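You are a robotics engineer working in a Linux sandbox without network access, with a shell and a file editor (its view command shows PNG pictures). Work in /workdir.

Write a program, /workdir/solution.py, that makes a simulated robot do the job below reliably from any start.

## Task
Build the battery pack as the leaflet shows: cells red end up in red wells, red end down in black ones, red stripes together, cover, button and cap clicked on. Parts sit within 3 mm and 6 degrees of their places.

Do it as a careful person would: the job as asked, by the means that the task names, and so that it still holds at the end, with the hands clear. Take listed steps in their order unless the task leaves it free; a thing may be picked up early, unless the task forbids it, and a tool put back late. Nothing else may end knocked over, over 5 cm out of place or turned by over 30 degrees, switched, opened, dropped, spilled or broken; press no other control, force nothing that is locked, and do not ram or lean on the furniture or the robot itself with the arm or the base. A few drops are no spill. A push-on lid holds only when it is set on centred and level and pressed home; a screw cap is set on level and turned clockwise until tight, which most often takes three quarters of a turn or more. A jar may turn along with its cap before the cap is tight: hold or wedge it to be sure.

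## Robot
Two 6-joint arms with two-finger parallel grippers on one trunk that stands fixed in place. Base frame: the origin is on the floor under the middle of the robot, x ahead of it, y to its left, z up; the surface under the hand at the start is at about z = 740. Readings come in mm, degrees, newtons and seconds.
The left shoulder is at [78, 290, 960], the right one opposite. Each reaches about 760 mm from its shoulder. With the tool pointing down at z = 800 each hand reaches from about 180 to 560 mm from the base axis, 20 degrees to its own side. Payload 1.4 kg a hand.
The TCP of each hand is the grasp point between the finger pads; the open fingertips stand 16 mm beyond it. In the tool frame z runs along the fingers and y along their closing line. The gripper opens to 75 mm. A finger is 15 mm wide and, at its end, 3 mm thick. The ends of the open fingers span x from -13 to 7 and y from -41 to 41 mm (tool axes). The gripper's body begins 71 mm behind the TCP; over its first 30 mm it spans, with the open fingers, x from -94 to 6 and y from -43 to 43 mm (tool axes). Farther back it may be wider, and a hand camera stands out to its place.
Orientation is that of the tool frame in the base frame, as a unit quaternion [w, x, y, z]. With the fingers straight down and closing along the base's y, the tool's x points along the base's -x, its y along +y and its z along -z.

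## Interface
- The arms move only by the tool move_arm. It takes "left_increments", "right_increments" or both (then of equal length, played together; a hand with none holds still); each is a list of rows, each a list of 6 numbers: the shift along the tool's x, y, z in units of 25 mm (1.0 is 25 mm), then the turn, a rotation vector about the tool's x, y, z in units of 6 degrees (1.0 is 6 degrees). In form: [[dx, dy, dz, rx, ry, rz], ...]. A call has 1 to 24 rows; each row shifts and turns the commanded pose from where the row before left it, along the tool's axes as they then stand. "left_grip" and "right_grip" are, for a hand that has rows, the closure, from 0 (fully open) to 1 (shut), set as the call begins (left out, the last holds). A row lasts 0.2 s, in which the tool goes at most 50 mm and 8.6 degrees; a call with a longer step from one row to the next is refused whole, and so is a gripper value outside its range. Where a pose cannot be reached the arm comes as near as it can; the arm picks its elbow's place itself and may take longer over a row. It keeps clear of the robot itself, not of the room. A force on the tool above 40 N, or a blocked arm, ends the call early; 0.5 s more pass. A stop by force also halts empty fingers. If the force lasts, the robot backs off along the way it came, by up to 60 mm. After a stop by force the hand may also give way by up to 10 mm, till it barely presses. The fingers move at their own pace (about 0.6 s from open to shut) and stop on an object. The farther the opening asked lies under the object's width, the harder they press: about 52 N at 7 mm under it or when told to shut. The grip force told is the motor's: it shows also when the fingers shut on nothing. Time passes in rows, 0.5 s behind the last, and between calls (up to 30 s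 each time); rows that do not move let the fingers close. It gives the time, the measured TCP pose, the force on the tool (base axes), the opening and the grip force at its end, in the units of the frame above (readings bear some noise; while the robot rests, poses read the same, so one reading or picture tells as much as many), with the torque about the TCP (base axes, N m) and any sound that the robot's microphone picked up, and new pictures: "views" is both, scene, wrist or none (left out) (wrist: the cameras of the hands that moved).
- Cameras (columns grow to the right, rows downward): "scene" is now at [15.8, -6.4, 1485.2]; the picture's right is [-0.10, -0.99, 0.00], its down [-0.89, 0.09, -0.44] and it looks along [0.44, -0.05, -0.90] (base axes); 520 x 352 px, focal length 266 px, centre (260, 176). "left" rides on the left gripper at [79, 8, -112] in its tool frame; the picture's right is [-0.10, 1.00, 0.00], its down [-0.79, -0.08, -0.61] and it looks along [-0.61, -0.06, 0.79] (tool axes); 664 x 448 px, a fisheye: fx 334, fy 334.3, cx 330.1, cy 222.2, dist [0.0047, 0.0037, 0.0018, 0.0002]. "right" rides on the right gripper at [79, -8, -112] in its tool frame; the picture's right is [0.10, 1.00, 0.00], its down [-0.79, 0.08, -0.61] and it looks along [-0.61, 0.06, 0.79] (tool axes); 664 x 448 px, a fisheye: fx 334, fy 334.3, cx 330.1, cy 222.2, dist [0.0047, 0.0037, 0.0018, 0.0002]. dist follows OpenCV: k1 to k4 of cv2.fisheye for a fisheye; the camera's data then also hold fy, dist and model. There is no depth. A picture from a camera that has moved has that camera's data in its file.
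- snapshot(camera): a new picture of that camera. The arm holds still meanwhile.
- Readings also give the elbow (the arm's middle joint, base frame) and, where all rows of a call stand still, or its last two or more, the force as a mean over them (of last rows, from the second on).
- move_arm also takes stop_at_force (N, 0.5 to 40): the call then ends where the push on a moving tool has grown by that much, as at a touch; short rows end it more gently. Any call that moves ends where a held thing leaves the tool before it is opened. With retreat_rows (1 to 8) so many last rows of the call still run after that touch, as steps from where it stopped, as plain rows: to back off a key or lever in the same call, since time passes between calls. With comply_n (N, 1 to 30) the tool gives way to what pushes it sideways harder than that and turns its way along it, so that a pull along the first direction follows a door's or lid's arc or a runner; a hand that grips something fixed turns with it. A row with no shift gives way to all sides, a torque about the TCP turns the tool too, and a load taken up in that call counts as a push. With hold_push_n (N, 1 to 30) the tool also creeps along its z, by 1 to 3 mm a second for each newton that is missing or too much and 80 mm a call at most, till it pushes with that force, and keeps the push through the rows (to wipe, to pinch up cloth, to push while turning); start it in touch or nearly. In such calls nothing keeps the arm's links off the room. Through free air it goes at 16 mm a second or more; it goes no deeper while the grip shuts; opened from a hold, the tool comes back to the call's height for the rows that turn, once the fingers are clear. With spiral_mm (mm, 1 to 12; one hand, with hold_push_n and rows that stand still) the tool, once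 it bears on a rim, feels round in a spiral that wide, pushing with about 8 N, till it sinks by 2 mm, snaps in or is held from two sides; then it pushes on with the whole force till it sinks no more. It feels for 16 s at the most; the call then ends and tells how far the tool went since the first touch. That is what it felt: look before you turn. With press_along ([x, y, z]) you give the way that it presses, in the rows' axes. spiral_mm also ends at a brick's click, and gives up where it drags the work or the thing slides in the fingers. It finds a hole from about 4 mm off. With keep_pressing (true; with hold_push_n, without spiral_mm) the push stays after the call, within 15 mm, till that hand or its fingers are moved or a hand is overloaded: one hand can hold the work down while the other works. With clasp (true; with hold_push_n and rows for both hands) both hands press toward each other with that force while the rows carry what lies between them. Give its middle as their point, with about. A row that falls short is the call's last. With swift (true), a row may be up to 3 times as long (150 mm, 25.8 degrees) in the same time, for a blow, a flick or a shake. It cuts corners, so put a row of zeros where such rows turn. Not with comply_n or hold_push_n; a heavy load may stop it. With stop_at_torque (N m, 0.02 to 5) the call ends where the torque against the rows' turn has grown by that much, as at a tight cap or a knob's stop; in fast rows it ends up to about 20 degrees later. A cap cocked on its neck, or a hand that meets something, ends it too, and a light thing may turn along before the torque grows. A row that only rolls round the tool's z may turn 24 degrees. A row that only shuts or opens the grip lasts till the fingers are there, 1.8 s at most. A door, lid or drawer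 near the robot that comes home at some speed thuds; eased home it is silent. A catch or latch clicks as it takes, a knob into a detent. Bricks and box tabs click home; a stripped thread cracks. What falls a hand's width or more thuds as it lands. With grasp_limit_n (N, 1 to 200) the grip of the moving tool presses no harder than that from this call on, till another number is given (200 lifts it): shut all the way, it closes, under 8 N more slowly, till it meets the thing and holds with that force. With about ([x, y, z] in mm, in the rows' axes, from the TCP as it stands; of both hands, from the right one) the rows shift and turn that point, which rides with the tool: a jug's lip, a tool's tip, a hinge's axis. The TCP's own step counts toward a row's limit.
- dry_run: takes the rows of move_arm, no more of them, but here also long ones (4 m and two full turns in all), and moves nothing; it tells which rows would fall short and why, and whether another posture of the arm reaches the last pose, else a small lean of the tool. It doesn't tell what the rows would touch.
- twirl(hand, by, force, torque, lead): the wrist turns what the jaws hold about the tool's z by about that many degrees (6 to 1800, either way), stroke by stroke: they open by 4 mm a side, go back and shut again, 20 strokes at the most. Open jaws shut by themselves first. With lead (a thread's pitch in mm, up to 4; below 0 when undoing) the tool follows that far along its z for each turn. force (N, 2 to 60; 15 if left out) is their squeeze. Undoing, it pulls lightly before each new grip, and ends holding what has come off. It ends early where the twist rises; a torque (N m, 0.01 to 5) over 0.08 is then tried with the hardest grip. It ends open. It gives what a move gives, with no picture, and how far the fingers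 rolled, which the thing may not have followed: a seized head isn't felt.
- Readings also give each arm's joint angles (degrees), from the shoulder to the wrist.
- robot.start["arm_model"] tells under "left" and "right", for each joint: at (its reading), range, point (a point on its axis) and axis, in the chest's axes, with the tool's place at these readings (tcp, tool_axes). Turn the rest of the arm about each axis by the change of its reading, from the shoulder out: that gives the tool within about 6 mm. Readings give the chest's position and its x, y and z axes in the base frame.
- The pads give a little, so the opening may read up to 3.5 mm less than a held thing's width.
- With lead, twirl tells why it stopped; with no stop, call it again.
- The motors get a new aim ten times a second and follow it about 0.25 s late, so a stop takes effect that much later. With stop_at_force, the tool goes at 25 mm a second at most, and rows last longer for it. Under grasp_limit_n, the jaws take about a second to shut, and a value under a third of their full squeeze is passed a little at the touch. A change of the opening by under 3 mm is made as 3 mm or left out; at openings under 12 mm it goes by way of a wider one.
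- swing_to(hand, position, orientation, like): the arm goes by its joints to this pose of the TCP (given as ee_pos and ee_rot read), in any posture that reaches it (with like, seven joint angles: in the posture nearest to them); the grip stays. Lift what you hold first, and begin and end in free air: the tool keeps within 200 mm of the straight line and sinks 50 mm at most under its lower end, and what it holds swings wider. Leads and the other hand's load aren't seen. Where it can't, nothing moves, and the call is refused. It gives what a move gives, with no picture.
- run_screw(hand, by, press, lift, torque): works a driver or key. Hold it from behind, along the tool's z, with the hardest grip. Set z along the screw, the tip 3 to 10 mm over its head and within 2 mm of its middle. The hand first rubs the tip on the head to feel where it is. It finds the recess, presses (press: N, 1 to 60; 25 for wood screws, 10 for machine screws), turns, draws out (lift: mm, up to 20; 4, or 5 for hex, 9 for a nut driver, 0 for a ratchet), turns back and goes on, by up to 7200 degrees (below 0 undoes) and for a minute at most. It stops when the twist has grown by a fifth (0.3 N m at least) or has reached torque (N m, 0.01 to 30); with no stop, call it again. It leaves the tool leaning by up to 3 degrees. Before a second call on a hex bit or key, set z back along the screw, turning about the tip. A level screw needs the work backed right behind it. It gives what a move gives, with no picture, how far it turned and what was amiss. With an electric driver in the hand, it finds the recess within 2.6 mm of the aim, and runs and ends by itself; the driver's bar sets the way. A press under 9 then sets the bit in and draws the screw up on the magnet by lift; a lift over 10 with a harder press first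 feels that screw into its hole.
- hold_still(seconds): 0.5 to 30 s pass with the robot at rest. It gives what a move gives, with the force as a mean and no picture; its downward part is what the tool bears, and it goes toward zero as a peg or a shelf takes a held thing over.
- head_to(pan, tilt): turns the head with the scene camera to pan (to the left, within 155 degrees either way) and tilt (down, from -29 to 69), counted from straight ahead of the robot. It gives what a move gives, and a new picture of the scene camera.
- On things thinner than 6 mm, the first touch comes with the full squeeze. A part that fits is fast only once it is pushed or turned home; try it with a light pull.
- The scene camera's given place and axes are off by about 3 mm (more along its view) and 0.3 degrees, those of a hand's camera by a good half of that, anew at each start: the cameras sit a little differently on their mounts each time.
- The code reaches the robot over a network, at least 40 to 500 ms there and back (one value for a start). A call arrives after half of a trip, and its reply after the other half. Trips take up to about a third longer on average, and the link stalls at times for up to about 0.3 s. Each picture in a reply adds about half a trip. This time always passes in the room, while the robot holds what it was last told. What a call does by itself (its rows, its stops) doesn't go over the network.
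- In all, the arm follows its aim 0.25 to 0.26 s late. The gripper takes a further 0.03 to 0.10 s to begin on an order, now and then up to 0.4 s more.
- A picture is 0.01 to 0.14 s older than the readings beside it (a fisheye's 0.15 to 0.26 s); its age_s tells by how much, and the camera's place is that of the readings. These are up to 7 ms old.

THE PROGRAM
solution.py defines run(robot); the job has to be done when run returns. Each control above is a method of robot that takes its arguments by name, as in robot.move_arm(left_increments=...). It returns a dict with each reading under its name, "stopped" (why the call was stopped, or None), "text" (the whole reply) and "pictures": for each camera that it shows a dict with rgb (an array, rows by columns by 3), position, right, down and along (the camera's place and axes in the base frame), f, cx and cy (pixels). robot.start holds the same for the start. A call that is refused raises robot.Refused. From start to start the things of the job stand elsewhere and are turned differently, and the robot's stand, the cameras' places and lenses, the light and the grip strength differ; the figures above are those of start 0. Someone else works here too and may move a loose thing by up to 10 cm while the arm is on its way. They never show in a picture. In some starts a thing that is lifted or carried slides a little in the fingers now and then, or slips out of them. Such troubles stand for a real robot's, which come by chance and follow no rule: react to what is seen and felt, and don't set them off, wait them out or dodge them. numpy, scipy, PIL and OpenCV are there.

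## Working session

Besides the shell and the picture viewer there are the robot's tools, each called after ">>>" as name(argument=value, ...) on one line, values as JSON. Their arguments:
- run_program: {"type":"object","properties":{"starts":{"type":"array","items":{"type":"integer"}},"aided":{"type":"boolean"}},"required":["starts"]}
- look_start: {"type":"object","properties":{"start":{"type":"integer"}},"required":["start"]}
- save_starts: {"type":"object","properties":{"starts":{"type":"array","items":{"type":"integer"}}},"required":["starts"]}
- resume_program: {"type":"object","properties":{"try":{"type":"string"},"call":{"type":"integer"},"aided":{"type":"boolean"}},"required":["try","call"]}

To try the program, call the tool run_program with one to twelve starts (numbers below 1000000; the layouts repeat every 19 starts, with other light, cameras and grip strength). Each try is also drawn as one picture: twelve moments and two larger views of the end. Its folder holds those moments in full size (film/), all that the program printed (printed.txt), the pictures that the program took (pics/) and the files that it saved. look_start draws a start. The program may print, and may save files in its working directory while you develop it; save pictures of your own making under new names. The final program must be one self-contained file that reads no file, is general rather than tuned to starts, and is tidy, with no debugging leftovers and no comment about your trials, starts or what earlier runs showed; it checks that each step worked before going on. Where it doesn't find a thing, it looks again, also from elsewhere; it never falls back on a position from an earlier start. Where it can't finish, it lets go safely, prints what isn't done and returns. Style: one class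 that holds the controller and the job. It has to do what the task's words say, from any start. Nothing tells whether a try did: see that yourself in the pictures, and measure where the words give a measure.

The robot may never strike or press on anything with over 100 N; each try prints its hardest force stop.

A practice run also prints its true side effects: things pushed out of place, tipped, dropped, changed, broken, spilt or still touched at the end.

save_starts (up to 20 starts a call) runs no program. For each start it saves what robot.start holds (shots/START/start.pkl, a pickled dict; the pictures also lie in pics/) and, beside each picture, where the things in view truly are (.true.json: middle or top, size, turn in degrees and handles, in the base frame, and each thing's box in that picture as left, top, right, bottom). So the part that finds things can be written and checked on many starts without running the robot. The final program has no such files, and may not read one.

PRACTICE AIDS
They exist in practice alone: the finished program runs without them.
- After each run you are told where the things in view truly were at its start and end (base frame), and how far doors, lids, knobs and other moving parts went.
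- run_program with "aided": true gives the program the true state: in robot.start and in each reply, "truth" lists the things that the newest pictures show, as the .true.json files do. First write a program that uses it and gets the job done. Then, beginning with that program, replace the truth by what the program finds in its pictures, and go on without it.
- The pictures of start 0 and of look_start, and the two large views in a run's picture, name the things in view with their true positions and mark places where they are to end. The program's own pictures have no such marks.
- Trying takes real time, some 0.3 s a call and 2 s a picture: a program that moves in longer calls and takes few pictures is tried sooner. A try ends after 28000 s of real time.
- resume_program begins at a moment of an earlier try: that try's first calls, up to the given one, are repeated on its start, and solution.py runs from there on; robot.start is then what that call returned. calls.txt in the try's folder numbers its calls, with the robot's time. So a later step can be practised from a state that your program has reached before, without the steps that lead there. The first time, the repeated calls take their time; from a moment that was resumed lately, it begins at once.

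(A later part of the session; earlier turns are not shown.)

```bash
cd /workdir; cat src/f_find.py src/g_paths.py
```

```text
# ---------------------------------------------------------------- finding things

def find_bench(view, board_z):
    """The bench's frame, which lies in the nest, from a picture of the head camera."""
    pixel = 4.0
    xs, ys = np.arange(-50, 950, pixel), np.arange(-850, 850, pixel)
    plane = np.stack([*np.meshgrid(xs, ys, indexing="ij"), np.full((len(xs), len(ys)), board_z)], -1)

    def detail(image):
        image = np.log(image.astype(np.float32) + 20)
        return np.tanh(4 * (cv2.GaussianBlur(image, (0, 0), 1) - cv2.GaussianBlur(image, (0, 0), 6)))

    seen = detail(sample(smoothed(view, 0.6), project(view, plane)))
    around = np.stack([*np.meshgrid(np.arange(-260, 261, pixel), np.arange(-460, 461, pixel), indexing="ij")], -1)
    rays = unit(np.c_[around.reshape(-1, 2), np.full(around[..., 0].size, -3000.0)])
    fits = []
    for yaw in range(-105, -74, 5):
        things = [thing(shape, turn("z", yaw)) for shape in (GROUND, BENCH, TRAY)]
        drawn = detail(cast(things, 3000 * UP, rays).colour.reshape(*around.shape[:2], 3))
        _, score, _, (column, row) = cv2.minMaxLoc(cv2.matchTemplate(seen, drawn, cv2.TM_CCOEFF_NORMED))
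        fits.append((score, shift(xs[row] + 260, ys[column] + 460, board_z) @ turn("z", yaw)))
    T = max(fits, key=lambda fit: fit[0])[1]
    return fit_things([thing(BENCH, T), thing(TRAY, T)], [view], [thing(GROUND, T)], spread(8, 8, 3, 0.01, 0.01, 2), True)


def find_leaflet(view, bench):
    """The leaflet stands on the table behind the board."""
    fits = [fit_things([thing(LEAFLET, bench @ shift(x, 185, -BOARD_HEIGHT + 4) @ turn("z", 90))], [view],
                       [thing(GROUND, bench)], spread(20, 25, 1, 0.5, 0.5, 5), True) for x in range(-120, 121, 60)]
    return max(fits, key=lambda fit: fit.support)


def find_camera(view, bench, others, cov):
    """A camera's pose from the bench; while the arm is little known, the search starts from many guesses."""
    doubt = np.sqrt(np.trace(cov[3:, 3:]))
    if doubt < 1.5:
        fit = fit_camera(view, [bench], others, cov, doubt > 0.6)
        if fit.support > 0.68:
            return fit
        wider = fit_camera(view, [bench], others, cov + spread(2, 2, 2, 0.5, 0.5, 0.5), True, (8, 5, 3))
        return wider if wider.support > fit.support + 0.05 else fit
    guess, fits = view.pose, []
    for twist in np.random.default_rng(0).multivariate_normal(np.zeros(6), cov, 40) * (np.arange(40) > 0)[:, None]:
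        fits.append(fit_camera(from_elsewhere(view, moved(guess, twist)), [bench], others, cov, True, (8, 5, 3)))
        if len(fits) > 2 and max(fit.support for fit in fits) > 0.75:
            break
    return max(fits, key=lambda fit: fit.support)


def balance(view, things):
    """Sets a view's gain so that the board, or else the table, shows its usual colour."""
    height, width = view.rgb.shape[:2]
    pixels = np.stack(np.meshgrid(np.arange(8, width, 16), np.arange(8, height, 16)), -1).reshape(-1, 2)
    pixels = pixels[in_picture(view, pixels)]
    hit = cast([*things, *view.blockers], view.pose[:3, 3], rays_through(view, pixels))
    for colour in (BOARD, TABLE):
        on_it = pixels[(abs(hit.colour - colour) < 1).all(1) & (hit.depth < 900)]
        if len(on_it) > 25:
            seen = np.percentile(view.rgb[on_it[:, 1], on_it[:, 0]], 60, axis=0)
            view.gain = (np.array(colour) / np.maximum(seen, 10)).astype(np.float32)
            return


# ---------------------------------------------------------------- finding loose parts

UNLIKE = 5.0  # the most that a pixel can differ from a tone
TABLE_TOP = np.stack(np.meshgrid(np.arange(-530, 641, 5), np.arange(-230, 251, 5)), -1)  # in the bench's frame


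def tone(rgb):
    """A colour as two hues and a brightness, each in units of its usual scatter."""
    r, g, b = np.moveaxis(np.log(np.asarray(rgb, np.float32) + 12), -1, 0)
    return np.stack([(r - g) / 0.1, (g - b) / 0.15, g / 0.45], -1)


def mismatch(seen, expected, shiny=False):
    """How unlike two tones are, with allowance for glare."""
    change, to_white = seen - expected, tone((255, 255, 250)) - expected
    glare = np.clip((change * to_white).sum(-1) / (to_white ** 2).sum(-1), 0, np.where(shiny, np.float32(1), np.float32(0.3)))
    return np.minimum(0.5 * ((change - glare[..., None] * to_white) ** 2).sum(-1) + 2.5 * glare, UNLIKE)


def level_at(bench, points):
    """The height of the board or the table under points."""
    on_board = (abs(apply(inv(bench), points)[..., :2] - BOARD_MIDDLE) < np.divide(BOARD_SIZE, 2)).all(-1)
    return bench[2, 3] - BOARD_HEIGHT * ~on_board


def settled(poses, size, bench):
    """Level boxes of this size, let down onto the board, the table, or the board's edge."""
    local = apply(inv(bench), poses[:, :3, 3])[:, :2] - BOARD_MIDDLE
    beyond = (local - local.clip(-np.divide(BOARD_SIZE, 2), np.divide(BOARD_SIZE, 2))) @ bench[:3, :2].T
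    half = abs(np.einsum("ni,nij->nj", unit(beyond), poses[:, :3, :3])) @ size / 2
    slope = np.where(length(beyond) < half, np.minimum(BOARD_HEIGHT / (length(beyond) + half + 1e-6), 0.6), 0)
    drop = level_at(bench, poses[:, :3, 3]) + half * slope + size[2] / 2 - poses[:, 2, 3]
    return moved(poses, np.c_[drop[:, None] * UP, np.cross(UP, unit(beyond)) * np.degrees(np.arcsin(slope))[:, None]])


def unexplained(view, known):
    """A half-size picture: its tones, how ill the known things explain them, and how far off those things are."""
    seen = tone(smoothed(view, 0.8)[::2, ::2])
    pixels = np.stack(np.meshgrid(np.arange(0, view.rgb.shape[1], 4), np.arange(0, view.rgb.shape[0], 4)), -1)
    things = [*known, *view.blockers]
    hit = cast(things, view.pose[:3, 3], rays_through(view, pixels.reshape(-1, 2)))
    motley = np.array([t.model is LEAFLET or t.model is SURROUNDINGS or t.model is PALM for t in things] + [True])[hit.thing]
    maps = np.c_[tone(hit.colour), hit.shiny, motley, hit.depth.clip(0, 3000)].reshape(*pixels.shape[:2], 6)
    maps = np.pad(maps.repeat(2, 0).repeat(2, 1), ((2, 2), (2, 2), (0, 0)), "edge").astype(np.float32)
    height, width = seen.shape[:2]
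    near = [maps[i:i + height, j:j + width] for i, j in ((2, 2), (1, 1), (1, 4), (4, 1), (4, 4))]
    misfit = np.min([np.minimum(mismatch(seen, m[..., :3], m[..., 3] > 0), UNLIKE - 4.2 * m[..., 4]) for m in near], 0)
    misfit = np.minimum(misfit, mismatch(seen, tone(TEAL)) + 1)
    depth = np.where(in_picture(view, np.indices((height, width)).transpose(1, 2, 0)[..., ::-1] * 2), near[0][..., 5], 0)
    return Record(view=view, image=np.dstack([seen, misfit]).astype(np.float32), depth=depth.astype(np.float32))


def read_off(evidence, points):
    """The tone and the misfit at points, given in two axes, and whether each point is in sight."""
    pixels = project(evidence.view, points) / 2
    values = sample(evidence.image, pixels)
    return values[..., :3], values[..., 3], length(points - evidence.view.pose[:3, 3]) < sample(evidence.depth, pixels) + 7


def skin(shape, rest):
    """Points all over a part that rests this way round, with their outward directions and tones."""
    low, high = apply(rest, shape.corners).min(0), apply(rest, shape.corners).max(0)
    rest, size = pose(-(low + high) / 2) @ rest, high - low
    filled = Record(**{**vars(shape), "solids": [Record(**{**vars(s), "holes": ()}) for s in shape.solids]})
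    step, columns = np.sqrt((size[0] * size[1] + 2 * size[2] * size[:2].sum()) / 150), []
    for normal in np.vstack([np.eye(3), -np.eye(3)[:2]]):
        counts = np.where(normal == 0, np.ceil(size / step), 1).astype(int)
        grid = (np.indices(counts).reshape(3, -1).T + 0.5) / counts * size - size / 2
        rays = unit(grid - 3000 * normal)
        outer, inner = (cast([thing(m, rest)], 3000 * normal, rays) for m in (filled, shape))
        k = np.flatnonzero(inner.thing == 0)
        area = np.prod((size / counts)[normal == 0])
        columns.append((3000 * normal + rays[k] * outer.depth[k, None], np.tile(area * normal, (len(k), 1)),
                        tone(inner.colour[k]), inner.shiny[k]))
    points, normals, tones, shiny = (np.concatenate(c) for c in zip(*columns))
    alike, share, main = mismatch(tones[:, None], tones) < 0.7, length(normals) * (0.4 + (normals[:, 2] > 0)), []
    share /= share.sum()
    while (alike @ share).max() > 0.15:
        main.append((alike @ share).argmax())
        share[alike[main[-1]]] = 0
    return Record(rest=rest, size=size, points=points, normals=normals, tones=tones, shiny=shiny, main=main)


def colour_gain(surface, poses, evidences):
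    """By how much a part at each of the poses would explain the pictures better, and the area of it in sight."""
    points, gain, area = apply(poses, surface.points), 0, 0
    for evidence in evidences:
        seen, misfit, in_sight = read_off(evidence, points)
        toward = unit(apply(inv(poses), evidence.view.pose[:3, 3]))
        weight = np.maximum(toward @ surface.normals.T, 0) * in_sight / len(evidences)
        gain += (weight * np.clip(misfit - mismatch(seen, surface.tones, surface.shiny), -3, 3)).sum(1)
        area += weight.sum(1)
    return gain, area


def likely_spots(surfaces, evidences, bench, count):
    """Where on the table top the pictures show a part's colours."""
    floor = apply(bench, np.dstack([TABLE_TOP, np.zeros(TABLE_TOP.shape[:2])]))
    floor[..., 2], best = level_at(bench, floor), -np.inf
    for surface in surfaces[::2]:
        total, weight = 0, 0.3
        for evidence in evidences:
            points = floor + UP * (surface.size[2] / 2 + surface.points[:, 2].mean())
            seen, misfit, in_sight = read_off(evidence, points)
            share = in_sight * (300 / length(points - evidence.view.pose[:3, 3])).clip(0, 1) ** 4
            fit = np.min([mismatch(seen, surface.tones[k], surface.shiny[k]) for k in surface.main], 0)
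            total, weight = total + share * np.clip(misfit - fit, -2, 3), weight + share
        best = np.maximum(best, cv2.GaussianBlur(total / weight, (0, 0), surface.size[:2].min() / 20))
    spots = []
    while len(spots) < count and best.max() > 0.25:
        spots.append(floor[np.unravel_index(best.argmax(), best.shape)])
        best[length((floor - spots[-1])[..., :2]) < max(17, 0.55 * surfaces[0].size[:2].max())] = 0
    return spots


def colour_pose(surface, spot, evidences, bench, count=120):
    """The pose near a spot at which a part's colours best explain the pictures: first at rest, then free."""
    rng, reach = np.random.default_rng(0), 0.2 * surface.size[:2].max()
    best = pose(spot) @ turn("z", np.arange(0, 360, 15))
    for shrink, free in ((1, 0), (0.7, 0), (0.5, 0), (0.3, 0), (0.3, 1), (0.2, 0.7), (0.13, 0.45), (0.08, 0.3), (0.05, 0.2)):
        twists = rng.standard_normal((count, 6)) * [reach * shrink, reach * shrink, 4 * free, 9 * free, 9 * free, 20 * shrink]
        poses = moved(best[np.arange(count) % len(best)], twists)
        poses[::4] = poses[::4] @ turn("z", 90 * rng.integers(1, 4, count // 4))
        if not free:
            poses = settled(pose(poses[:, :3, 3]) @ turn("z", heading(poses[:, :3, 0])), surface.size, bench)
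        poses = np.vstack([poses, best[:3]]) if shrink < 1 else poses
        gain, area = colour_gain(surface, poses, evidences)
        order = np.argsort(-gain * (0.97 + 0.03 * (poses[:, 2, 2] > 0.9999)))[:int(3 + 12 * shrink)]
        best = poses[order]
    return Record(pose=best[0] @ surface.rest, gain=gain[order[0]], area=area[order[0]])


def nearest_evidence(evidences, point, count=5):
    """The pictures that show a point from nearest by."""
    around = point + np.array([[(0, 0, 0), (15, 0, 0), (-15, 0, 0), (0, 15, 0), (0, -15, 0)]])
    showing = [e for e in evidences if read_off(e, around)[2].mean() > 0.5]
    return sorted(showing, key=lambda e: length(e.view.pose[:3, 3] - point))[:count]


def overlap(a, b):
    """Whether two things would have to share room."""
    return any(distance_to(apply(s.pose, 0.7 * s.model.points[::3] + 0.3 * s.model.middle), [t], 5).min() < -1
               or length(apply(s.pose, s.model.middle) - apply(t.pose, t.model.middle)) < 12 for s, t in ((a, b), (b, a)))


def resting_pose(shape, T, views, known, bench):
    """A loose part's pose by its edges. It lies level on the board or the table unless they clearly say otherwise."""
    free = fit_things([thing(shape, T)], views, known, spread(3, 3, 3, 5, 5, 5), True, (4, 3))
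    middle, axes = apply(free.pose, shape.middle), np.vstack([free.pose[:3, :3].T, -free.pose[:3, :3].T])
    top = axes[axes[:, 2].argmax()]
    T = moved(free.pose @ pose(shape.middle), np.r_[0, 0, 0, unit(np.cross(top, UP)) * angle_between(top, UP)]) @ pose(-shape.middle)
    T[2, 3] += level_at(bench, middle) - apply(T, shape.corners)[:, 2].min()
    level = fit_things([thing(shape, T)], views, known, spread(2, 2, 0.4, 0.1, 0.1, 4), True, (4, 3))
    return level if level.support > free.support - 0.04 and angle_between(top, UP) < 8 or level.support > free.support else free


def find_parts(wanted, views, known, bench):
    """Looks for parts all over the table top. wanted lists one model for each part."""
    evidences, guesses, found = [unexplained(view, known) for view in views], [], []
    for shape in {id(shape): shape for shape in wanted}.values():
        surfaces = [skin(shape, rest) for rest in shape.rests]
        for spot in likely_spots(surfaces, evidences, bench, sum(w is shape for w in wanted) + 4):
            near = nearest_evidence(evidences, spot + UP * shape.high[2] * 0.7)
            guesses += [Record(shape=shape, views=[e.view for e in near], **vars(colour_pose(surface, spot, near, bench)))
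                        for surface in surfaces if near]
    for guess in sorted(guesses, key=lambda guess: -guess.gain):
        part = thing(guess.shape, guess.pose)
        missing = sum(w is guess.shape for w in wanted) - sum(t.model is guess.shape for t in found)
        if missing and guess.gain > 0.4 * guess.area and not any(overlap(part, t) for t in found):
            fit = max((resting_pose(guess.shape, guess.pose @ T, guess.views[:4], known + found, bench)
                       for T in guess.shape.lookalikes), key=lambda fit: fit.support)
            TRACE.append((guess, fit))
            if fit.support > 0.56:
                found.append(thing(guess.shape, fit.pose))
    return found


TRACE = []


# ---------------------------------------------------------------- room to move

def finger_cloud():
    """Balls (x, y, z, radius) that cover the finger at +y when the jaws are shut."""
    sections, balls = np.array(FINGER_SECTIONS), []
    for z in (16, 12, 8, 3, -3, -11, -20, -30, -40, -50, -62):
        front, back, thick = (np.interp(-z, -sections[:, 0], sections[:, k]) for k in (1, 2, 3))
        gap = 4 + (16 - z) / 10
        balls += [(x, y, z, (16 - z) / 30) for x in np.linspace(back, front, int((front - back) / gap) + 2)
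                  for y in np.linspace(0, thick, int(thick / 12) + 2)]
    return np.array(balls)


FINGER_CLOUD = finger_cloud()
PALM_CLOUD = np.array([(x, y, z, 12) for x in np.linspace(-85, -2, 7) for y in np.linspace(-45, 45, 7) for z in (-73, -92)]
                      + [(x, 0, -140, 18) for x in range(0, 81, 16)]
                      + [(86, y, -121, 32) for y in (-8, 8)]
                      + [(-44, 0, -125, 42), (-44, 0, -170, 48), (-44, 0, -230, 70)], float)


def hand_cloud(opening):
    one = FINGER_CLOUD + (0, opening / 2, 0, 0)
    return np.vstack([one, one * (1, -1, 1, 1), PALM_CLOUD])


OUTLINE = ConvexHull(hand_cloud(40)[:, :3] + np.outer(hand_cloud(40)[:, 3], (0, 0, 1))).vertices


def part_cloud(shape, T):
    """Points on a part's edges, for a part that lies at T in the tool frame."""
    points = shape.points[~shape.hollow]
    points = points[np.unique(np.round(points / 7), axis=0, return_index=True)[1]]
    return np.c_[apply(T, points), np.zeros(len(points))]


def distance_to(points, things, most):
    """How far points are from the nearest of the things, up to a limit; hollows count as filled."""
    gap, low, high = np.full(len(points), float(most)), points.min(0), points.max(0)
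    for t in things:
        middle = apply(t.pose, t.model.middle)
        if length(middle - middle.clip(low, high)) > t.model.radius + most:
            continue
        local = apply(inv(t.pose), points)
        near = np.flatnonzero(((local > t.model.low - most) & (local < t.model.high + most)).all(1))
        for solid in t.model.solids if len(near) else ():
            if not solid.painted:
                gap[near] = np.minimum(gap[near], (local[near] @ solid.normals.T - solid.offsets).max(1))
    return gap


def clearance(tools, cloud, things, most=40):
    """The room that is left round a cloud of balls, for each of the tool poses."""
    points, gap = apply(tools, cloud[:, :3]), np.empty(np.shape(tools)[:-2] + (len(cloud),))
    for group in (cloud[:, 3] <= 12, cloud[:, 3] > 12):
        if group.any():
            some = points[..., group, :]
            gap[..., group] = distance_to(some.reshape(-1, 3), things, most + cloud[group, 3].max()).reshape(some.shape[:-1])
    return np.minimum((gap - cloud[:, 3]).min(-1), most)


def travelled(tools):
    """The way covered along tool poses; a turn counts as the way of the hand's far corners."""
    twist = twist_between(tools[:-1], tools[1:])
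    return np.r_[0, np.cumsum(np.maximum(length(twist[:, :3]), 5.0 * length(twist[:, 3:])) + 1e-6)]


def resampled(values, at, places):
    return np.stack([np.interp(places, at, column) for column in values.T], -1)


def raised(hand, calibration, q, height):
    """Joint angles along a lift by this height, drawn in toward the shoulder where the reach ends."""
    T, way = true_tool(hand, calibration, q), [q]
    inward = unit((np.multiply(SHOULDER, (1, SIDE[hand], 1)) - T[:3, 3]) * (1, 1, 0))
    for up in np.linspace(0, height, int(np.ceil(height / 15)) + 1)[1:]:
        options = readings_for(hand, calibration, pose(up * UP + np.outer(np.arange(0, 160, 4), inward)) @ T)
        fine = np.flatnonzero(range_left(options) > min(2, range_left(q)) - 0.01)
        way += [options[fine[0]]] if len(fine) else []
    return way


def find_path(hand, calibration, start, goal, cloud, things, margin=20):
    """Joint angles from start to goal, up, over and down again, as low as leaves room; with the room left."""
    ends = true_tool(hand, calibration, np.array([start, goal]))
    lows, at_ends = apply(ends, cloud[:, :3])[..., 2].min(1), clearance(ends, cloud, things)
    levels = [lows.min()] + [z for z in lows.min() + np.arange(20, 260, 25)]
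    best = None
    for level in levels:
        first, last = (raised(hand, calibration, q, max(0, level - low)) for q, low in zip((start, goal), lows))
        corners = np.array(first[:-1] + list(np.linspace(first[-1], last[-1], 12)) + last[-2::-1])
        way = travelled(true_tool(hand, calibration, corners))
        places = np.linspace(0, way[-1], int(way[-1] / 9) + 3)
        path = resampled(corners, way, places)
        room = clearance(true_tool(hand, calibration, path), cloud, things)
        wanted = np.minimum(margin, np.minimum(at_ends[0] - 1.5 + 0.2 * np.maximum(places - 70, 0),
                                               at_ends[1] - 1.5 + 0.2 * np.maximum(way[-1] - places - 70, 0)))
        found = Record(joints=path, way=places, room=room, lack=(wanted - room).max())
        best = found if best is None or found.lack < best.lack - 1 else best
        if found.lack <= 0:
            break
    return best


def paced(path, fastest=40.0):
    """One set of joint angles for each row: slow at the ends and where room is scarce."""
    step = np.clip(1.2 * path.room, 9, fastest)
    step[[0, -1]] = 7
    step = np.sqrt((step ** 2 + 22 * abs(path.way[:, None] - path.way)).min(1))
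    rows = np.r_[0, np.cumsum(np.diff(path.way) * 2 / (step[1:] + step[:-1]))]
    return resampled(path.joints, rows, np.linspace(0, rows[-1], int(np.ceil(rows[-1])) + 1)[1:])


def viewpoints(hand, mount, point, distance):
    """Tool poses from which the hand's camera sees a point clear of the fingers, with their awkwardness."""
    yaw, lean = (a.ravel() for a in np.meshgrid(np.arange(-100, 101, 20), np.arange(-20, 51, 10)))
    outward = heading(point - np.multiply(SHOULDER, (1, SIDE[hand], 1)))
    seen_at = mount[:3, 3] + distance * np.array([-np.sin(np.radians(16)), 0, np.cos(np.radians(16))])
    tools = pose(point) @ turn("z", outward / 2 + yaw) @ turn("y", -lean) @ POINTING_DOWN @ pose(-seen_at)
    return tools, (yaw / 40) ** 2 + ((lean + 5) / 20) ** 2
```

```bash
cd /workdir; cat src/h_plan.py src/k_robot.py
```

```text
# ---------------------------------------------------------------- ways to hold the parts

TIP = FINGER_SECTIONS[0][0]
LEANS = range(-45, 46, 15)
BACK_OFF = 50  # the fingers come and go in a straight line from this far back


def pinches(site, width, bite, leans=LEANS, cost=0.0, gap=14):
    """Grasps that close along the site's y and come down its z, or lean; the tips end `bite` below the site."""
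    grasps = []
    for lean in leans:
        beyond = (bite - 6 * abs(np.sin(np.radians(lean)))) / np.cos(np.radians(lean)) if abs(lean) < 40 else bite - 2.5
        grasps += [Record(pose=site @ turn("y", lean) @ POINTING_DOWN @ turn("z", flip) @ shift(z=beyond - TIP),
                          width=width, opening=min(width + gap, 75), cost=cost + (lean / 30) ** 2) for flip in (0, 180)]
    return grasps


def all_round(middle, long, width, high, bite, cost=1.0):
    """Grasps across the width of a box, at its sides and its corners."""
    grasps = []
    for quarter, (a, b) in enumerate([(long, high), (high, long)] * 2):
        x, z, side = max(a / 2 - bite, 0), max(b / 2 - bite, 0), middle @ turn("y", 90 * quarter)
        grasps += pinches(side @ shift(z=z), width, bite, (-30, 0, 30), cost)
        grasps += pinches(side @ shift(x, 0, z) @ turn("y", 45), width, bite / 1.4, (-10, 0, 10), cost + 1)
    return grasps


def all_ways(middle, size, bite):
    """Grasps of a box across each of its widths that the jaws can span."""
    axes = ((turn("z", 90), (1, 0, 2)), (np.eye(4), (0, 1, 2)), (turn("x", 90), (0, 2, 1)))
    return [grasp for frame, order in axes if size[order[1]] < 62
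            for grasp in all_round(middle @ frame, *np.take(size, order), bite)]


def lying_cover_grasps():
    """The cover on its side is too wide for the jaws: they take an end wall, or the part between it and the window."""
    grasps = []
    for s in (1, -1):
        grasps += pinches(shift(-42.75, -2 * s, 75) @ turn("x", -45 * s) @ turn("z", 90), 34.5, 5, (-15, 0, 15), 1.5, 16)
        for end in (59, -59):
            grasps += pinches(shift(end, 0, 8) @ turn("x", -135 * s) @ turn("z", 90), 2, 7, (-15, 0, 15), 1.5, 20)
    return grasps


def describe(part, name, symmetry, grasps, usual=(), odd=(), lookalikes=()):
    """Adds what the finder and the planner know of a part. Its rests are upright, the usual others, and odd ones."""
    part.name, part.grasps, part.turns = name, grasps, turn("z", np.arange(symmetry) * 360 / symmetry)
    part.rests, part.odd_rests, part.lookalikes = [np.eye(4), *usual], list(odd), [np.eye(4), *lookalikes]


FLIPPED, SIDES, ENDS = turn("x", 180), turn("x", np.array([90, -90])), turn("y", np.array([90, -90]))
describe(CRADLE, "cradle", 2, [g for x in (0, -21.5, 21.5) for g in pinches(shift(x, 0, 19.5), 48, 5, cost=abs(x) / 40)]
         + all_ways(shift(z=12.3), (112, 48, 24.6), 6), odd=(FLIPPED, SIDES[0], ENDS[0]))
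describe(CELL, "cell", 24, [g for end in (shift(z=59.5), shift(z=5.5) @ FLIPPED) for g in pinches(end, 18, 5.5, range(0, 31, 15))]
         + [g for end in (shift(z=57), shift(z=8) @ FLIPPED) for g in pinches(end, 18, 5.5, (45, 55))], usual=(FLIPPED, SIDES[0]))
describe(CARRIER, "contact carrier", 1, [g for x in (0, 22) for g in pinches(shift(x, 0, 6.5), 47.6, 4, cost=x / 40)]
         + all_round(shift(z=5.3), 112, 47.6, 10.7, 4.5), odd=(FLIPPED, *SIDES, *ENDS))
for bar, bar_name in ((NARROW_BAR, "narrow bus bar"), (WIDE_BAR, "wide bus bar")):
    describe(bar, bar_name, 2, pinches(shift(z=8), 1.2, 4.5), lookalikes=[turn("z", 90)] * (bar is WIDE_BAR))
describe(CIRCUIT, "circuit board", 1, [g for a in (0, 90) for g in pinches(shift(-11, 0, 11.5) @ turn("z", a), 25.3, 5.5)],
         odd=(FLIPPED,))
describe(COVER, "cover", 1, [g for x in (0, -25, 25) for g in pinches(shift(x, 0, 68), 57, 10, cost=abs(x) / 40, gap=18)]
         + all_round(shift(z=40.5), 120, 57, 81, 13) + lying_cover_grasps(), usual=SIDES, odd=(FLIPPED, *ENDS),
         lookalikes=[shift(z=81) @ FLIPPED])
describe(BUTTON, "button", 2, pinches(shift(z=11.5), 23.9, 4) + pinches(shift(z=11.5) @ turn("z", 90), 16.1, 4)
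         + all_ways(shift(z=7.7), (16.1, 23.9, 15.5), 4), odd=(SIDES[0],))
describe(CAP, "cap", 4, pinches(shift(z=9), 34, 3.7) + all_ways(shift(z=6.3), (34, 34, 12.7), 4), odd=(SIDES[0],))


def seat(part, x=0.0, y=0.0, z=0.0, rise=15.0, drop=0.0, press=None, flipped=False):
    """A part's place in the pack: how far it must rise to come free, how far it may drop, where it is pressed."""
    return Record(part=part, place=shift(x, y, z + 65 * flipped) @ turn("x", 180 * flipped), rise=rise, drop=drop, press=press)


SEATS = [seat(CRADLE, z=3.3, rise=11),
         *(seat(CELL, x, y, 6.2, rise=21.7, drop=12.5, flipped=not red) for x, y, red in WELLS),
         seat(CARRIER, z=63, rise=8.2),
         seat(NARROW_BAR, -43, z=73.7, rise=2.6), seat(WIDE_BAR, -10.75, z=73.7, rise=2.6), seat(WIDE_BAR, 32.25, z=73.7, rise=2.6),
         seat(CIRCUIT, z=87.7, rise=4),
         seat(COVER, z=14.2, rise=76, press=(17, 0, 81)),
         seat(BUTTON, 42.4, z=95.2, rise=5, press=(0, 0, 15.5)),
         seat(CAP, -11, z=95.2, rise=10, press=(0, 0, 12.7))]


# ---------------------------------------------------------------- choosing hands, grasps and stops

STOP_COST = 7.0
HOVER = 14.0


def free_spots(bench, things, radius, count=12):
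    """Well spread places on the board with most room round them."""
    half = np.divide(BOARD_SIZE, 2) - 0.75 * radius - 8
    grid = np.stack(np.meshgrid(np.arange(-half[0], half[0], 12), np.arange(-half[1], half[1], 12)), -1).reshape(-1, 2)
    points = apply(bench, np.c_[grid + BOARD_MIDDLE, np.zeros(len(grid))])
    others = [t for t in things if t.model is not GROUND and t.model is not BENCH]
    room = distance_to(points + 10 * UP, others + [thing(FIXTURES, bench)], radius + 60) - radius
    room -= np.maximum(0, abs(points[:, 1]) - 250) / 4 + abs(points[:, 0] - 370) / 30
    spots = []
    while len(spots) < count and room.max() > -0.3 * radius - 5:
        spots.append(points[room.argmax()])
        room[length(points - spots[-1]) < 60] = -np.inf
    return spots


def resting_places(shape, spots):
    """The ways to set a part down at some spots, with how unwelcome each is."""
    places, costs = [], []
    for k, rest in enumerate(shape.rests + shape.odd_rests):
        corners = apply(rest, shape.corners)
        low, size = corners.min(0), np.ptp(corners, axis=0)
        upright = abs(rest[2, 2]) > 0.9
        for yaw in range(0, 360 // len(shape.turns) if upright else 360, 20):
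            places += [pose(spot) @ turn("z", yaw) @ pose(-low - size * (0.5, 0.5, 0)) @ rest for spot in spots]
            costs += [0.5 * size[2] / size[:2].min() + 2 * (k >= len(shape.rests)) + 6 * (shape is CELL and not upright)] * len(spots)
    return np.reshape(places, (-1, 4, 4)), np.array(costs)


def posture_cost(hand, calibration, tools, rise):
    """How awkward it is to come to tool poses in a straight line, and to rise from them; infinite out of reach."""
    stages = np.stack([tools, tools @ shift(z=-BACK_OFF), pose(np.multiply.outer(rise, UP)) @ tools])
    q = joints_for(hand, inv(shoulder_error(hand, calibration)) @ stages) - calibration[6:12]
    left = range_left(q).min(0)
    cost = 3 * np.exp(-left / 5) + ((q[0, ..., 4] - 90) / 45) ** 2 + (q[0, ..., 5] / 110) ** 2
    return np.where(left > 3, cost, np.inf)


def crowding_cost(tools, opening, things, least):
    """How near the open hand comes to things on its straight way to tool poses; infinite where it would touch."""
    floor = [t for t in things if t.model in FLOORS]
    stages, cloud = tools[:, None] @ shift(z=-np.array([0, 15, BACK_OFF])), hand_cloud(opening)
    room = clearance(stages, cloud, [t for t in things if t.model not in FLOORS], 14).min(1)
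    floor_room = clearance(tools, cloud, floor, 14)
    return np.where((room > least) & (floor_room > 0), 8 * np.exp(-(room - least) / 3) + 2 * np.exp(-floor_room / 2), np.inf)


def plan_moves(part, goal, things, bench, calibrations, barred=()):
    """The cheapest chain of moves that brings a loose part to its seat, or None.

    Each move names a hand, a grasp, the part's pose as it is taken and as it is let go. Between two moves the
    part rests on the board. Costs for each place, turn of the part, hand and grasp are spread by value iteration;
    the room at a stop is only checked once a chain uses it. barred lists tool poses that have failed.
    """
    shape, grasps = part.model, part.model.grasps
    in_part, own = np.array([g.pose for g in grasps]), np.array([g.cost for g in grasps])
    stops, stop_costs = resting_places(shape, free_spots(bench, things, np.hypot(*shape.high[:2])))
    places = np.vstack([[part.pose, goal.pose], stops])
    rises = np.r_[25, goal.rise + HOVER, np.full(len(stops), 25)]
    costs = np.full((len(places), len(shape.turns), 2, len(grasps)), np.inf)
    outline = np.array([apply(g.pose, hand_cloud(g.opening)[OUTLINE, :3]) for g in grasps])
    checked = np.zeros(costs.shape, bool)

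    def tools_at(place, turned, grasp):
        return places[place] @ shape.turns[turned] @ in_part[grasp]

    def weigh(some):
        ups = (places[some, None] @ shape.turns)[..., 2, :]
        lowest = (np.einsum("ptc,gnc->ptgn", ups[..., :3], outline) - hand_cloud(0)[OUTLINE, 3]).min(-1) + ups[..., 3:]
        place, turned, grasp = np.nonzero(lowest > bench[2, 3] - np.where(some < 2, BOARD_HEIGHT, 0)[:, None, None])
        tools = tools_at(some[place], turned, grasp)
        for h, hand in enumerate(HANDS):
            cost = posture_cost(hand, calibrations[hand], tools, rises[some[place]]) + own[grasp] / 2
            for tool in (tool for name, tool in barred if name == hand):
                cost += 6 * (length(twist_between(tools, tool) / [15, 15, 15, 12, 12, 12]) < 1)
            costs[some[place], turned, h, grasp] = cost

    def check(place, grasp):
        turned = np.flatnonzero(np.isfinite(costs[place, :, :, grasp]).any(1))
        opening = grasps[grasp].opening if place != 1 else grasps[grasp].width + 8
        extra = crowding_cost(tools_at(place, turned, grasp), opening, things, 1.5 if place != 1 else -1)
        costs[place, turned, :, grasp] += extra[:, None]
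        checked[place, :, :, grasp] = True
        if place > 1 and clearance(places[place], part_cloud(shape, shift(z=0)) , [t for t in things if t.model not in FLOORS]
                                   + [thing(FIXTURES, bench)]) < 10:
            costs[place] = np.inf

    def cheapest():
        best, to_go, chains = costs.min(1), np.r_[np.inf, 0, np.full(len(stops), np.inf)], []
        for _ in range(4):
            holding = best + to_go[:, None, None]
            taking = (best + holding.min(0)).reshape(len(places), -1)
            chains.append((holding.argmin(0), taking.argmin(1), taking[0].min()))
            to_go = np.r_[np.inf, np.inf, taking[2:].min(1) + STOP_COST + stop_costs]
        count = int(np.argmin([total for _, _, total in chains]))
        place, chain = 0, []
        for target, choice, _ in chains[count::-1]:
            h, grasp = divmod(choice[place], len(grasps))
            chain.append((place, target[h, grasp], h, grasp))
            place = target[h, grasp]
        return chain, chains[count][2]

    weigh(np.arange(2))
    with_stops = False
    while True:
        chain, total = cheapest()
        fresh = {(place, grasp) for *ends, _, grasp in chain for place in ends if not checked[place, 0, 0, grasp]}
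        if np.isfinite(total) and fresh:
            for entry in fresh:
                check(*entry)
        elif total > STOP_COST + 3 and len(stops) and not with_stops:
            with_stops = True
            for some in np.array_split(np.arange(2, len(places)), 1 + costs.size // 30000):
                weigh(some)
        else:
            break
    if not np.isfinite(total):
        return None
    return [Record(hand=HANDS[h], grasp=grasps[grasp], seats=last == 1, cost=total,
                   taken=places[first] @ shape.turns[costs[first, :, h, grasp].argmin()],
                   left=places[last] @ shape.turns[costs[last, :, h, grasp].argmin()]) for first, last, h, grasp in chain]


# ---------------------------------------------------------------- the controller

UNMODELLED = spread(0.6, 0.6, 0.6, 0.2, 0.2, 0.2)
PARKED = np.array([-35.0, 0, 105, 75, 90, -20])


class Stuck(Exception):
    """The job cannot go on."""


class PackBuilder:
    def __init__(self, robot):
        self.robot, self.reading = robot, robot.start
        self.arms = {hand: Record(command=self.read_pose(hand), calibration=UNCALIBRATED, sightings=[], nudge=np.eye(4),
                                  cov=np.diag(CALIBRATION_SIGMA ** 2), held=None, parked=False,
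                                  mount=inv(self.read_pose(hand)) @ make_view(robot.start["pictures"][hand]).pose)
                     for hand in HANDS}
        self.bench, self.furniture, self.pack, self.loose, self.views = None, [], [], [], []

    # ------------------------------------------------------------ readings

    def read_pose(self, hand):
        w, *vector = self.reading[hand + "_ee_rot"]
        return pose(self.reading[hand + "_ee_pos"], Rotation.from_quat([*vector, w]).as_matrix())

    def joints(self, hand):
        return joints_for(hand, self.read_pose(hand))

    def opening(self, hand):
        return max(0.0, self.reading[hand + "_width"])

    def tool(self, hand):
        """The true pose of the tool."""
        return true_tool(hand, self.arms[hand].calibration, self.joints(hand)) @ self.arms[hand].nudge

    def joints_to(self, hand, tool):
        return readings_for(hand, self.arms[hand].calibration, tool @ inv(self.arms[hand].nudge))

    def things(self, *but):
        return [t for t in self.furniture + self.pack + self.loose if not any(t is b for b in but)]

    # ------------------------------------------------------------ moving

    def play(self, commands, opening=None, look=False):
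        """Sends joint angles, one set for each row, to one hand or both. Tells whether all rows ran."""
        rows = {}
        for hand, joints in commands.items():
            last, rows[hand] = self.arms[hand].command, []
            for T in tool_at(hand, joints):
                for step in line_between(last, T, 48, 8.3):
                    rows[hand].append((twist_between(np.eye(4), inv(last) @ step) / np.repeat([25, 6], 3), step))
                    last = step
        count = max(map(len, rows.values())) + 2 * look
        for first in range(0, count, 24):
            order = {"views": "wrist" if look and first + 24 >= count else "none"}
            for hand, all_rows in rows.items():
                some = (all_rows + [(np.zeros(6), all_rows[-1][1])] * count)[first:min(first + 24, count)]
                order[hand + "_increments"] = [row.tolist() for row, _ in some]
                self.arms[hand].command = some[-1][1]
                if opening is not None:
                    order[hand + "_grip"] = float(np.clip(1 - opening / 75, 0, 1))
            self.reading = self.robot.move_arm(**order)
            if self.reading["stopped"]:
                for hand in commands:
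                    self.anchor(hand)
                return False
        return True

    def anchor(self, hand):
        """Makes the arm's present pose its commanded one."""
        self.arms[hand].command = self.read_pose(hand)
        try:
            self.reading = self.robot.swing_to(hand=hand, position=self.reading[hand + "_ee_pos"],
                                               orientation=self.reading[hand + "_ee_rot"],
                                               like=self.reading[hand + "_joint angles"])
        except self.robot.Refused:
            pass

    def follow(self, hand, joints, opening=None, look=False):
        """Leads the joints through the given angles, each ahead of its friction."""
        change = np.diff(np.vstack([self.joints(hand), joints]), axis=0)
        self.arms[hand].parked = False
        return self.play({hand: joints + FRICTION * np.clip(change / 0.12, -1, 1)}, opening, look)

    def cloud(self, hand, opening=None):
        held = self.arms[hand].held
        cloud = hand_cloud(max(self.opening(hand), opening or 0))
        return cloud if held is None else np.vstack([cloud, part_cloud(held.model, held.in_tool)])

    def travel(self, hand, joints, opening=None, look=False):
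        """Goes through free air to the given joint angles, with the other arm out of the way."""
        other = HANDS[hand == "left"]
        if not self.arms[other].parked and joints is not PARKED:
            self.park(other)
        for _ in range(3):
            path = find_path(hand, self.arms[hand].calibration, self.joints(hand), joints,
                             self.cloud(hand, opening), self.things())
            if self.follow(hand, paced(path), opening, look):
                if length(tool_at(hand, joints)[:3, 3] - self.read_pose(hand)[:3, 3]) < 12:
                    return True
                self.anchor(hand)
        return False

    def park(self, hand):
        self.travel(hand, PARKED)
        self.arms[hand].parked = True

    # ------------------------------------------------------------ looking

    def picture(self, hand):
        pictures = self.reading["pictures"]
        return pictures.pop(hand) if hand in pictures else self.robot.snapshot(camera=hand)["pictures"][hand]

    def find_mount(self, hand, picture):
        """The fingers in the picture tell how the camera sits on the hand."""
        arm, (*fingers, palm) = self.arms[hand], hand_things(np.eye(4), self.opening(hand))
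        cov = spread(0.9, 0.9, 3, 0.03, 0.03, 0.03, axes=arm.mount)
        fit = fit_camera(make_view(picture, arm.mount), fingers, [palm], cov, reaches=(10, 6, 3))
        arm.mount = fit.pose if fit.support > 0.5 else arm.mount

    def look(self, hand):
        """A picture of the hand's camera. The bench in it tells the camera's true pose and calibrates the arm."""
        arm, q = self.arms[hand], self.joints(hand)
        view = make_view(self.picture(hand), true_tool(hand, arm.calibration, q) @ arm.mount)

        def blockers():
            tool = view.pose @ inv(arm.mount)
            return hand_things(tool, self.opening(hand)) + [thing(arm.held.model, tool @ arm.held.in_tool) for _ in [0] if arm.held]

        view.blockers = blockers()
        motion = camera_motion(hand, arm.calibration, q, arm.mount)
        cov = motion @ arm.cov @ motion.T + UNMODELLED
        fit = find_camera(view, self.bench, self.things(self.bench), cov)
        if fit.support > 0.55 and fit.count > 30:
            weight = np.linalg.inv(np.linalg.inv(fit.information + 1e-6 * np.eye(6)) + UNMODELLED)
            arm.sightings.append(Record(q=q, camera=fit.pose, weight=weight))
            arm.calibration, arm.cov = calibrate(hand, arm.calibration, arm.sightings, arm.mount)
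            view.pose = fit.pose
        arm.nudge = inv(true_tool(hand, arm.calibration, q)) @ view.pose @ inv(arm.mount)
        view.blockers, view.fit = blockers(), fit
        balance(view, self.things())
        self.views.append(view)
        return view

    def look_at(self, point, distance=300, hands=HANDS, unlike=()):
        """A picture of a point from where a hand gets easily, and not from where the given views were taken."""
        options = []
        for hand in hands:
            tools, cost = viewpoints(hand, self.arms[hand].mount, point, distance)
            q, eyes = self.joints_to(hand, tools), apply(tools, self.arms[hand].mount[:3, 3])
            cost = cost + np.maximum(0, -SIDE[hand] * point[1] / 40) + 2 * self.arms[hand].parked
            for view in unlike:
                cost += 12 * np.exp(-(angle_between(eyes - point, view.pose[:3, 3] - point) / 20) ** 2)
            options += [(cost[k], hand, tools[k], q[k]) for k in np.flatnonzero(range_left(q) > 4)]
        for _, hand, tool, q in sorted(options, key=lambda option: option[0]):
            if clearance(tool, hand_cloud(0), self.things()) > 25 and self.travel(hand, q, opening=0, look=True):
                return self.look(hand)
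        return None

    def find_furniture(self):
        """With both arms aside, the head camera finds the bench and the leaflet."""
        for hand in HANDS:
            self.find_mount(hand, self.reading["pictures"].pop(hand))
        self.play({hand: np.linspace(self.joints(hand), PARKED, 9)[1:] for hand in HANDS})
        for pan, tilt in ((0, 62), (15, 55), (-15, 55), (0, 68), (0, 45)):
            self.reading = self.robot.head_to(pan=pan, tilt=tilt)
            view = make_view(self.reading["pictures"]["scene"])
            fit = find_bench(view, 740 + BOARD_HEIGHT)
            if fit.support > 0.6:
                break
        else:
            raise Stuck("the bench is not to be seen")
        for arm in self.arms.values():
            arm.parked = True
        self.bench, self.pack = thing(BENCH, fit.pose), [thing(TRAY, fit.pose)]
        self.furniture = [self.bench, thing(GROUND, fit.pose), thing(LEAFLET, find_leaflet(view, fit.pose).pose)]
        balance(view, self.things())
        self.overview = view

    def survey(self):
        """Pictures of the whole bench, each half by the hand on its side."""
        for hand in HANDS:
            for x, y in ((70, -70), (110, -170), (280, -170), (430, -130), (380, 50), (230, 60), (60, 60)):
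                self.look_at(apply(self.bench.pose, (-SIDE[hand] * x, y, 0)), hands=[hand])
```

```bash
cd /workdir; cat lib.py ft.py fv.py pt.py par.sh build.sh dev/survey.py; ls runs
```

```text
import glob,pickle,time,sys
exec(compile(''.join(open(f).read() for f in sorted(glob.glob('/workdir/src/*.py'))),'/workdir/v/all.py','exec'))
open('/workdir/v/all.py','w').write(''.join(open(f).read() for f in sorted(glob.glob('/workdir/src/*.py'))))
from truth import truth,nest
np.set_printoptions(suppress=True,precision=1,linewidth=200)
def overlay(view,things,others=(),sc=3,size=None,at=None,lab=None):
    im=cv2.resize((255*(view.rgb[...,::-1]/255.)**.75).astype('u1'),None,fx=sc,fy=sc,interpolation=cv2.INTER_CUBIC)
    if len(things):
        e=expected_edges(view,things,others,most=3000)
        for p in e.pixels: cv2.circle(im,tuple(np.round(((p+.5)*sc-.5)*4).astype(int)),3,(255,0,255),-1,cv2.LINE_AA,2)
    if size:
        c=(project(view,apply(things[0].pose,things[0].model.middle) if at is None else np.array(at,float))*sc).astype(int)
        im=cv2.getRectSubPix(im,size,(float(c[0]),float(c[1])))
    im=im[::-1,::-1].copy() if view.dist is not None else im
    if lab is not None: cv2.putText(im,str(lab),(3,14),0,.5,(0,0,0),3); cv2.putText(im,str(lab),(3,14),0,.5,(0,255,255))
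    return im
def tile(ims,cols,out='/workdir/v/a.png'):
    ims=list(ims)
    while len(ims)%cols: ims.append(ims[0]*0)
    cv2.imwrite(out,np.vstack([np.hstack(ims[i:i+cols]) for i in range(0,len(ims),cols)]))
def survey_data(s):
    D=pickle.load(open(glob.glob(f'/workdir/runs/0{"09" if s<10 else "10"}_start{s}/survey.pkl')[0],'rb'))
    for v in D['V']: v.blockers=hand_things(v.tool,v.opening)
    D['scene'].blockers=[]
    D['fix']=D['bench']@inv(shift(*nest(s),752)@turn('z',-90))   # true frame -> frame of the run
    return D
from lib import *
import os
NM={'cell cradle':CRADLE,'lithium cell':CELL,'contact carrier':CARRIER,'narrow bus bar':NARROW_BAR,'wide bus bar':WIDE_BAR,'circuit board':CIRCUIT}
def furn(D):
    b=D['bench']; return [thing(BENCH,b),thing(GROUND,b),thing(LEAFLET,D['leaf']),thing(SURROUNDINGS,b),thing(TRAY,b)]
if __name__=='__main__':
  for s in map(int,sys.argv[1:]):
    D=survey_data(s); known=furn(D); found=[]; t0=time.time(); TRACE.clear()
    wanted=[]
    for group in ([COVER,CIRCUIT],[CRADLE]+[CELL]*10,[CARRIER,CAP,BUTTON,NARROW_BAR,WIDE_BAR,WIDE_BAR],[]):
        wanted+=group
        if wanted:
            new=find_parts(wanted,D['V'],known+found,D['bench']); found+=new
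            for t in new: del wanted[[w is t.model for w in wanted].index(True)]
    pickle.dump([(t.model.name,t.pose) for t in found],open(f'v/found{s}.pkl','wb'))
    msg=[]; tr=[t for t in truth(s) if t['name'] in NM]
    for t in tr:
        m=NM[t['name']]; c=apply(D['fix'],t['centre']); o=[f for f in found if f.model is m]
        if not o: msg.append('MISSING '+m.name); continue
        f=min(o,key=lambda f:length(apply(f.pose,m.middle)-c)); e=apply(f.pose,m.middle)-c; tl=angle_between(f.pose[:3,2],UP)
        dy=0 if m is CELL else (heading(f.pose[:3,0])-t['yaw']+90)%(360 if m in(CARRIER,CIRCUIT) else 180)-90
        if length(e)>2.2 or abs(tl-t['tilt'])>2.5 or abs(dy)>3: msg.append(f"{m.name} e{e} tilt {tl:.0f}/{t['tilt']} dyaw {dy:.0f}")
    print(s,len(found),'%.0fs'%(time.time()-t0),' | '.join(msg))
    print('    ',' '.join(f"{g.shape.name[:3]}:{g.gain/g.area:.1f}/{f.support:.2f}"+('' if abs(f.pose[2,:3]).max()>.9995 else '/t%.0f'%np.degrees(np.arccos(abs(f.pose[2,:3]).max()))) for g,f in TRACE if (g.shape is not CELL and (f.support<.75 or g.gain/g.area<1.2) or f.support<.6))[:260],flush=True)
from lib import *
from ft import furn
ALL={m.name:m for m in (CRADLE,CELL,CARRIER,NARROW_BAR,WIDE_BAR,CIRCUIT,COVER,BUTTON,CAP)}
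def found(s): return [thing(ALL[n],T) for n,T in pickle.load(open(f'v/found{s}.pkl','rb'))]
def best_views(D,p,n=2):
    vs=[v for v in D['V'] if in_picture(v,project(v,p),30) and (cast(v.blockers,v.pose[:3,3],unit(p+np.array([(0,0,0),(0,25,0),(0,-25,0),(25,0,0)])-v.pose[:3,3])).thing<0).all()]
    return sorted(vs,key=lambda v:length(v.pose[:3,3]-p))[:n]
if __name__=='__main__':
    ims=[]
    for a in sys.argv[1:]:
        s,n=a.split(':'); s=int(s); D=survey_data(s); F=found(s)
        if ',' in n: p=apply(D['fix'],np.array(n.split(','),float))
        else: t=[t for t in F if t.model.name.startswith(n)][0]; p=apply(t.pose,t.model.middle)
        for v in best_views(D,p): ims.append(overlay(v,F,furn(D),sc=2.4,size=(460,400),at=p,lab=a))
    tile(ims,4)
from fv import *
if __name__=='__main__':
  for s in map(int,sys.argv[1:]):
    D=survey_data(s); loose=found(s); b=D['bench']; fur=furn(D); pack=[]; cal={h:D['arms'][h][0] for h in HANDS}; out=[]; t0=time.time(); tm=0
    for st in SEATS:
        T=b@st.place; c=[t for t in loose if t.model is st.part]
        part=min(c,key=lambda t:angle_between(t.pose[:3,2],T[:3,2])//45*1000+length(t.pose[:3,3]-T[:3,3]))
        t1=time.time(); loose.remove(part)
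        plan=plan_moves(part,Record(pose=shift(z=st.drop)@T,rise=st.rise-st.drop),fur+pack+loose,b,cal); tm=max(tm,time.time()-t1)
        pack.append(thing(st.part,T))
        def d(m):
            a,z=(angle_between((P@m.grasp.pose)[:3,2],-UP) for P in (m.taken,m.left))
            return m.hand[0]+('%.0f'%z if abs(a-z)<5 else '%.0f>%.0f'%(a,z))+('w%.0f'%m.grasp.width if st.part is COVER else '')
        out.append((st.part.name[:3]+':' if st.part is not CELL else '')+('NONE' if plan is None else '+'.join(map(d,plan))+('(%.0f)'%plan[0].cost if plan[0].cost>7 else '')))
    print(s,'%.0fs max %.1f'%(time.time()-t0,tm),' '.join(out),flush=True)
#!/bin/bash
# par.sh script args... : splits the args over two processes
export OMP_NUM_THREADS=1 OPENBLAS_NUM_THREADS=1; s=$1; shift; a=("$@"); h=$(( (${#a[@]}+1)/2 ))
python $s ${a[@]:0:$h} > v/o1.txt 2>&1 & python $s ${a[@]:$h} > v/o2.txt 2>&1; wait; cat v/o1.txt v/o2.txt
#!/bin/bash
# usage: build.sh [dev files...]  -> solution.py
cd /workdir; cat src/*.py "$@" > solution.py; python -m py_compile solution.py && wc -l solution.py
import pickle,time
np.set_printoptions(suppress=True,precision=1,linewidth=200)
def slim(v): return Record(**{k:x for k,x in vars(v).items() if k not in('blockers','fit')})
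def run(robot):
    b=PackBuilder(robot); log=open('log.txt','w'); V=[]; seen={}
    look=b.look
    def look2(h):
        arm=b.arms[h]; pred=true_tool(h,arm.calibration,b.joints(h))@arm.mount; t=time.process_time()
        v=look(h); print(h,b.reading['clock'],'sup %.2f'%v.fit.support,v.fit.count,twist_between(pred,v.pose),'nudge',twist_between(np.eye(4),arm.nudge),'cpu %.1f'%(time.process_time()-t),file=log,flush=True)
        w=slim(v); w.hand=h; w.tool=b.tool(h); w.opening=b.opening(h); w.q=b.joints(h); w.support=v.fit.support; V.append(w)
        for t in b.reading.get('truth',[]): seen[t['name'],tuple(t['centre'])]=t
        return v
    b.look=look2
    b.find_furniture(); b.survey()
    for h in HANDS: print(h,b.arms[h].calibration,file=log)
    pickle.dump(dict(V=V,scene=slim(b.overview),bench=b.bench.pose,leaf=b.furniture[2].pose,truth=list(seen.values()),arms={h:(a.calibration,a.mount) for h,a in b.arms.items()}),open('survey.pkl','wb'))
    print('min support',min(v.support for v in V),len(V))
002_start1
003_start10
004_start12
004_start5
005_start8
006_start8
007_start8
008_start1
008_start10
008_start2
009_start0
009_start1
009_start2
009_start3
009_start4
009_start5
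009_start6
009_start7
009_start8
009_start9
010_start10
010_start11
010_start12
010_start13
010_start14
010_start15
010_start16
010_start17
010_start18
```

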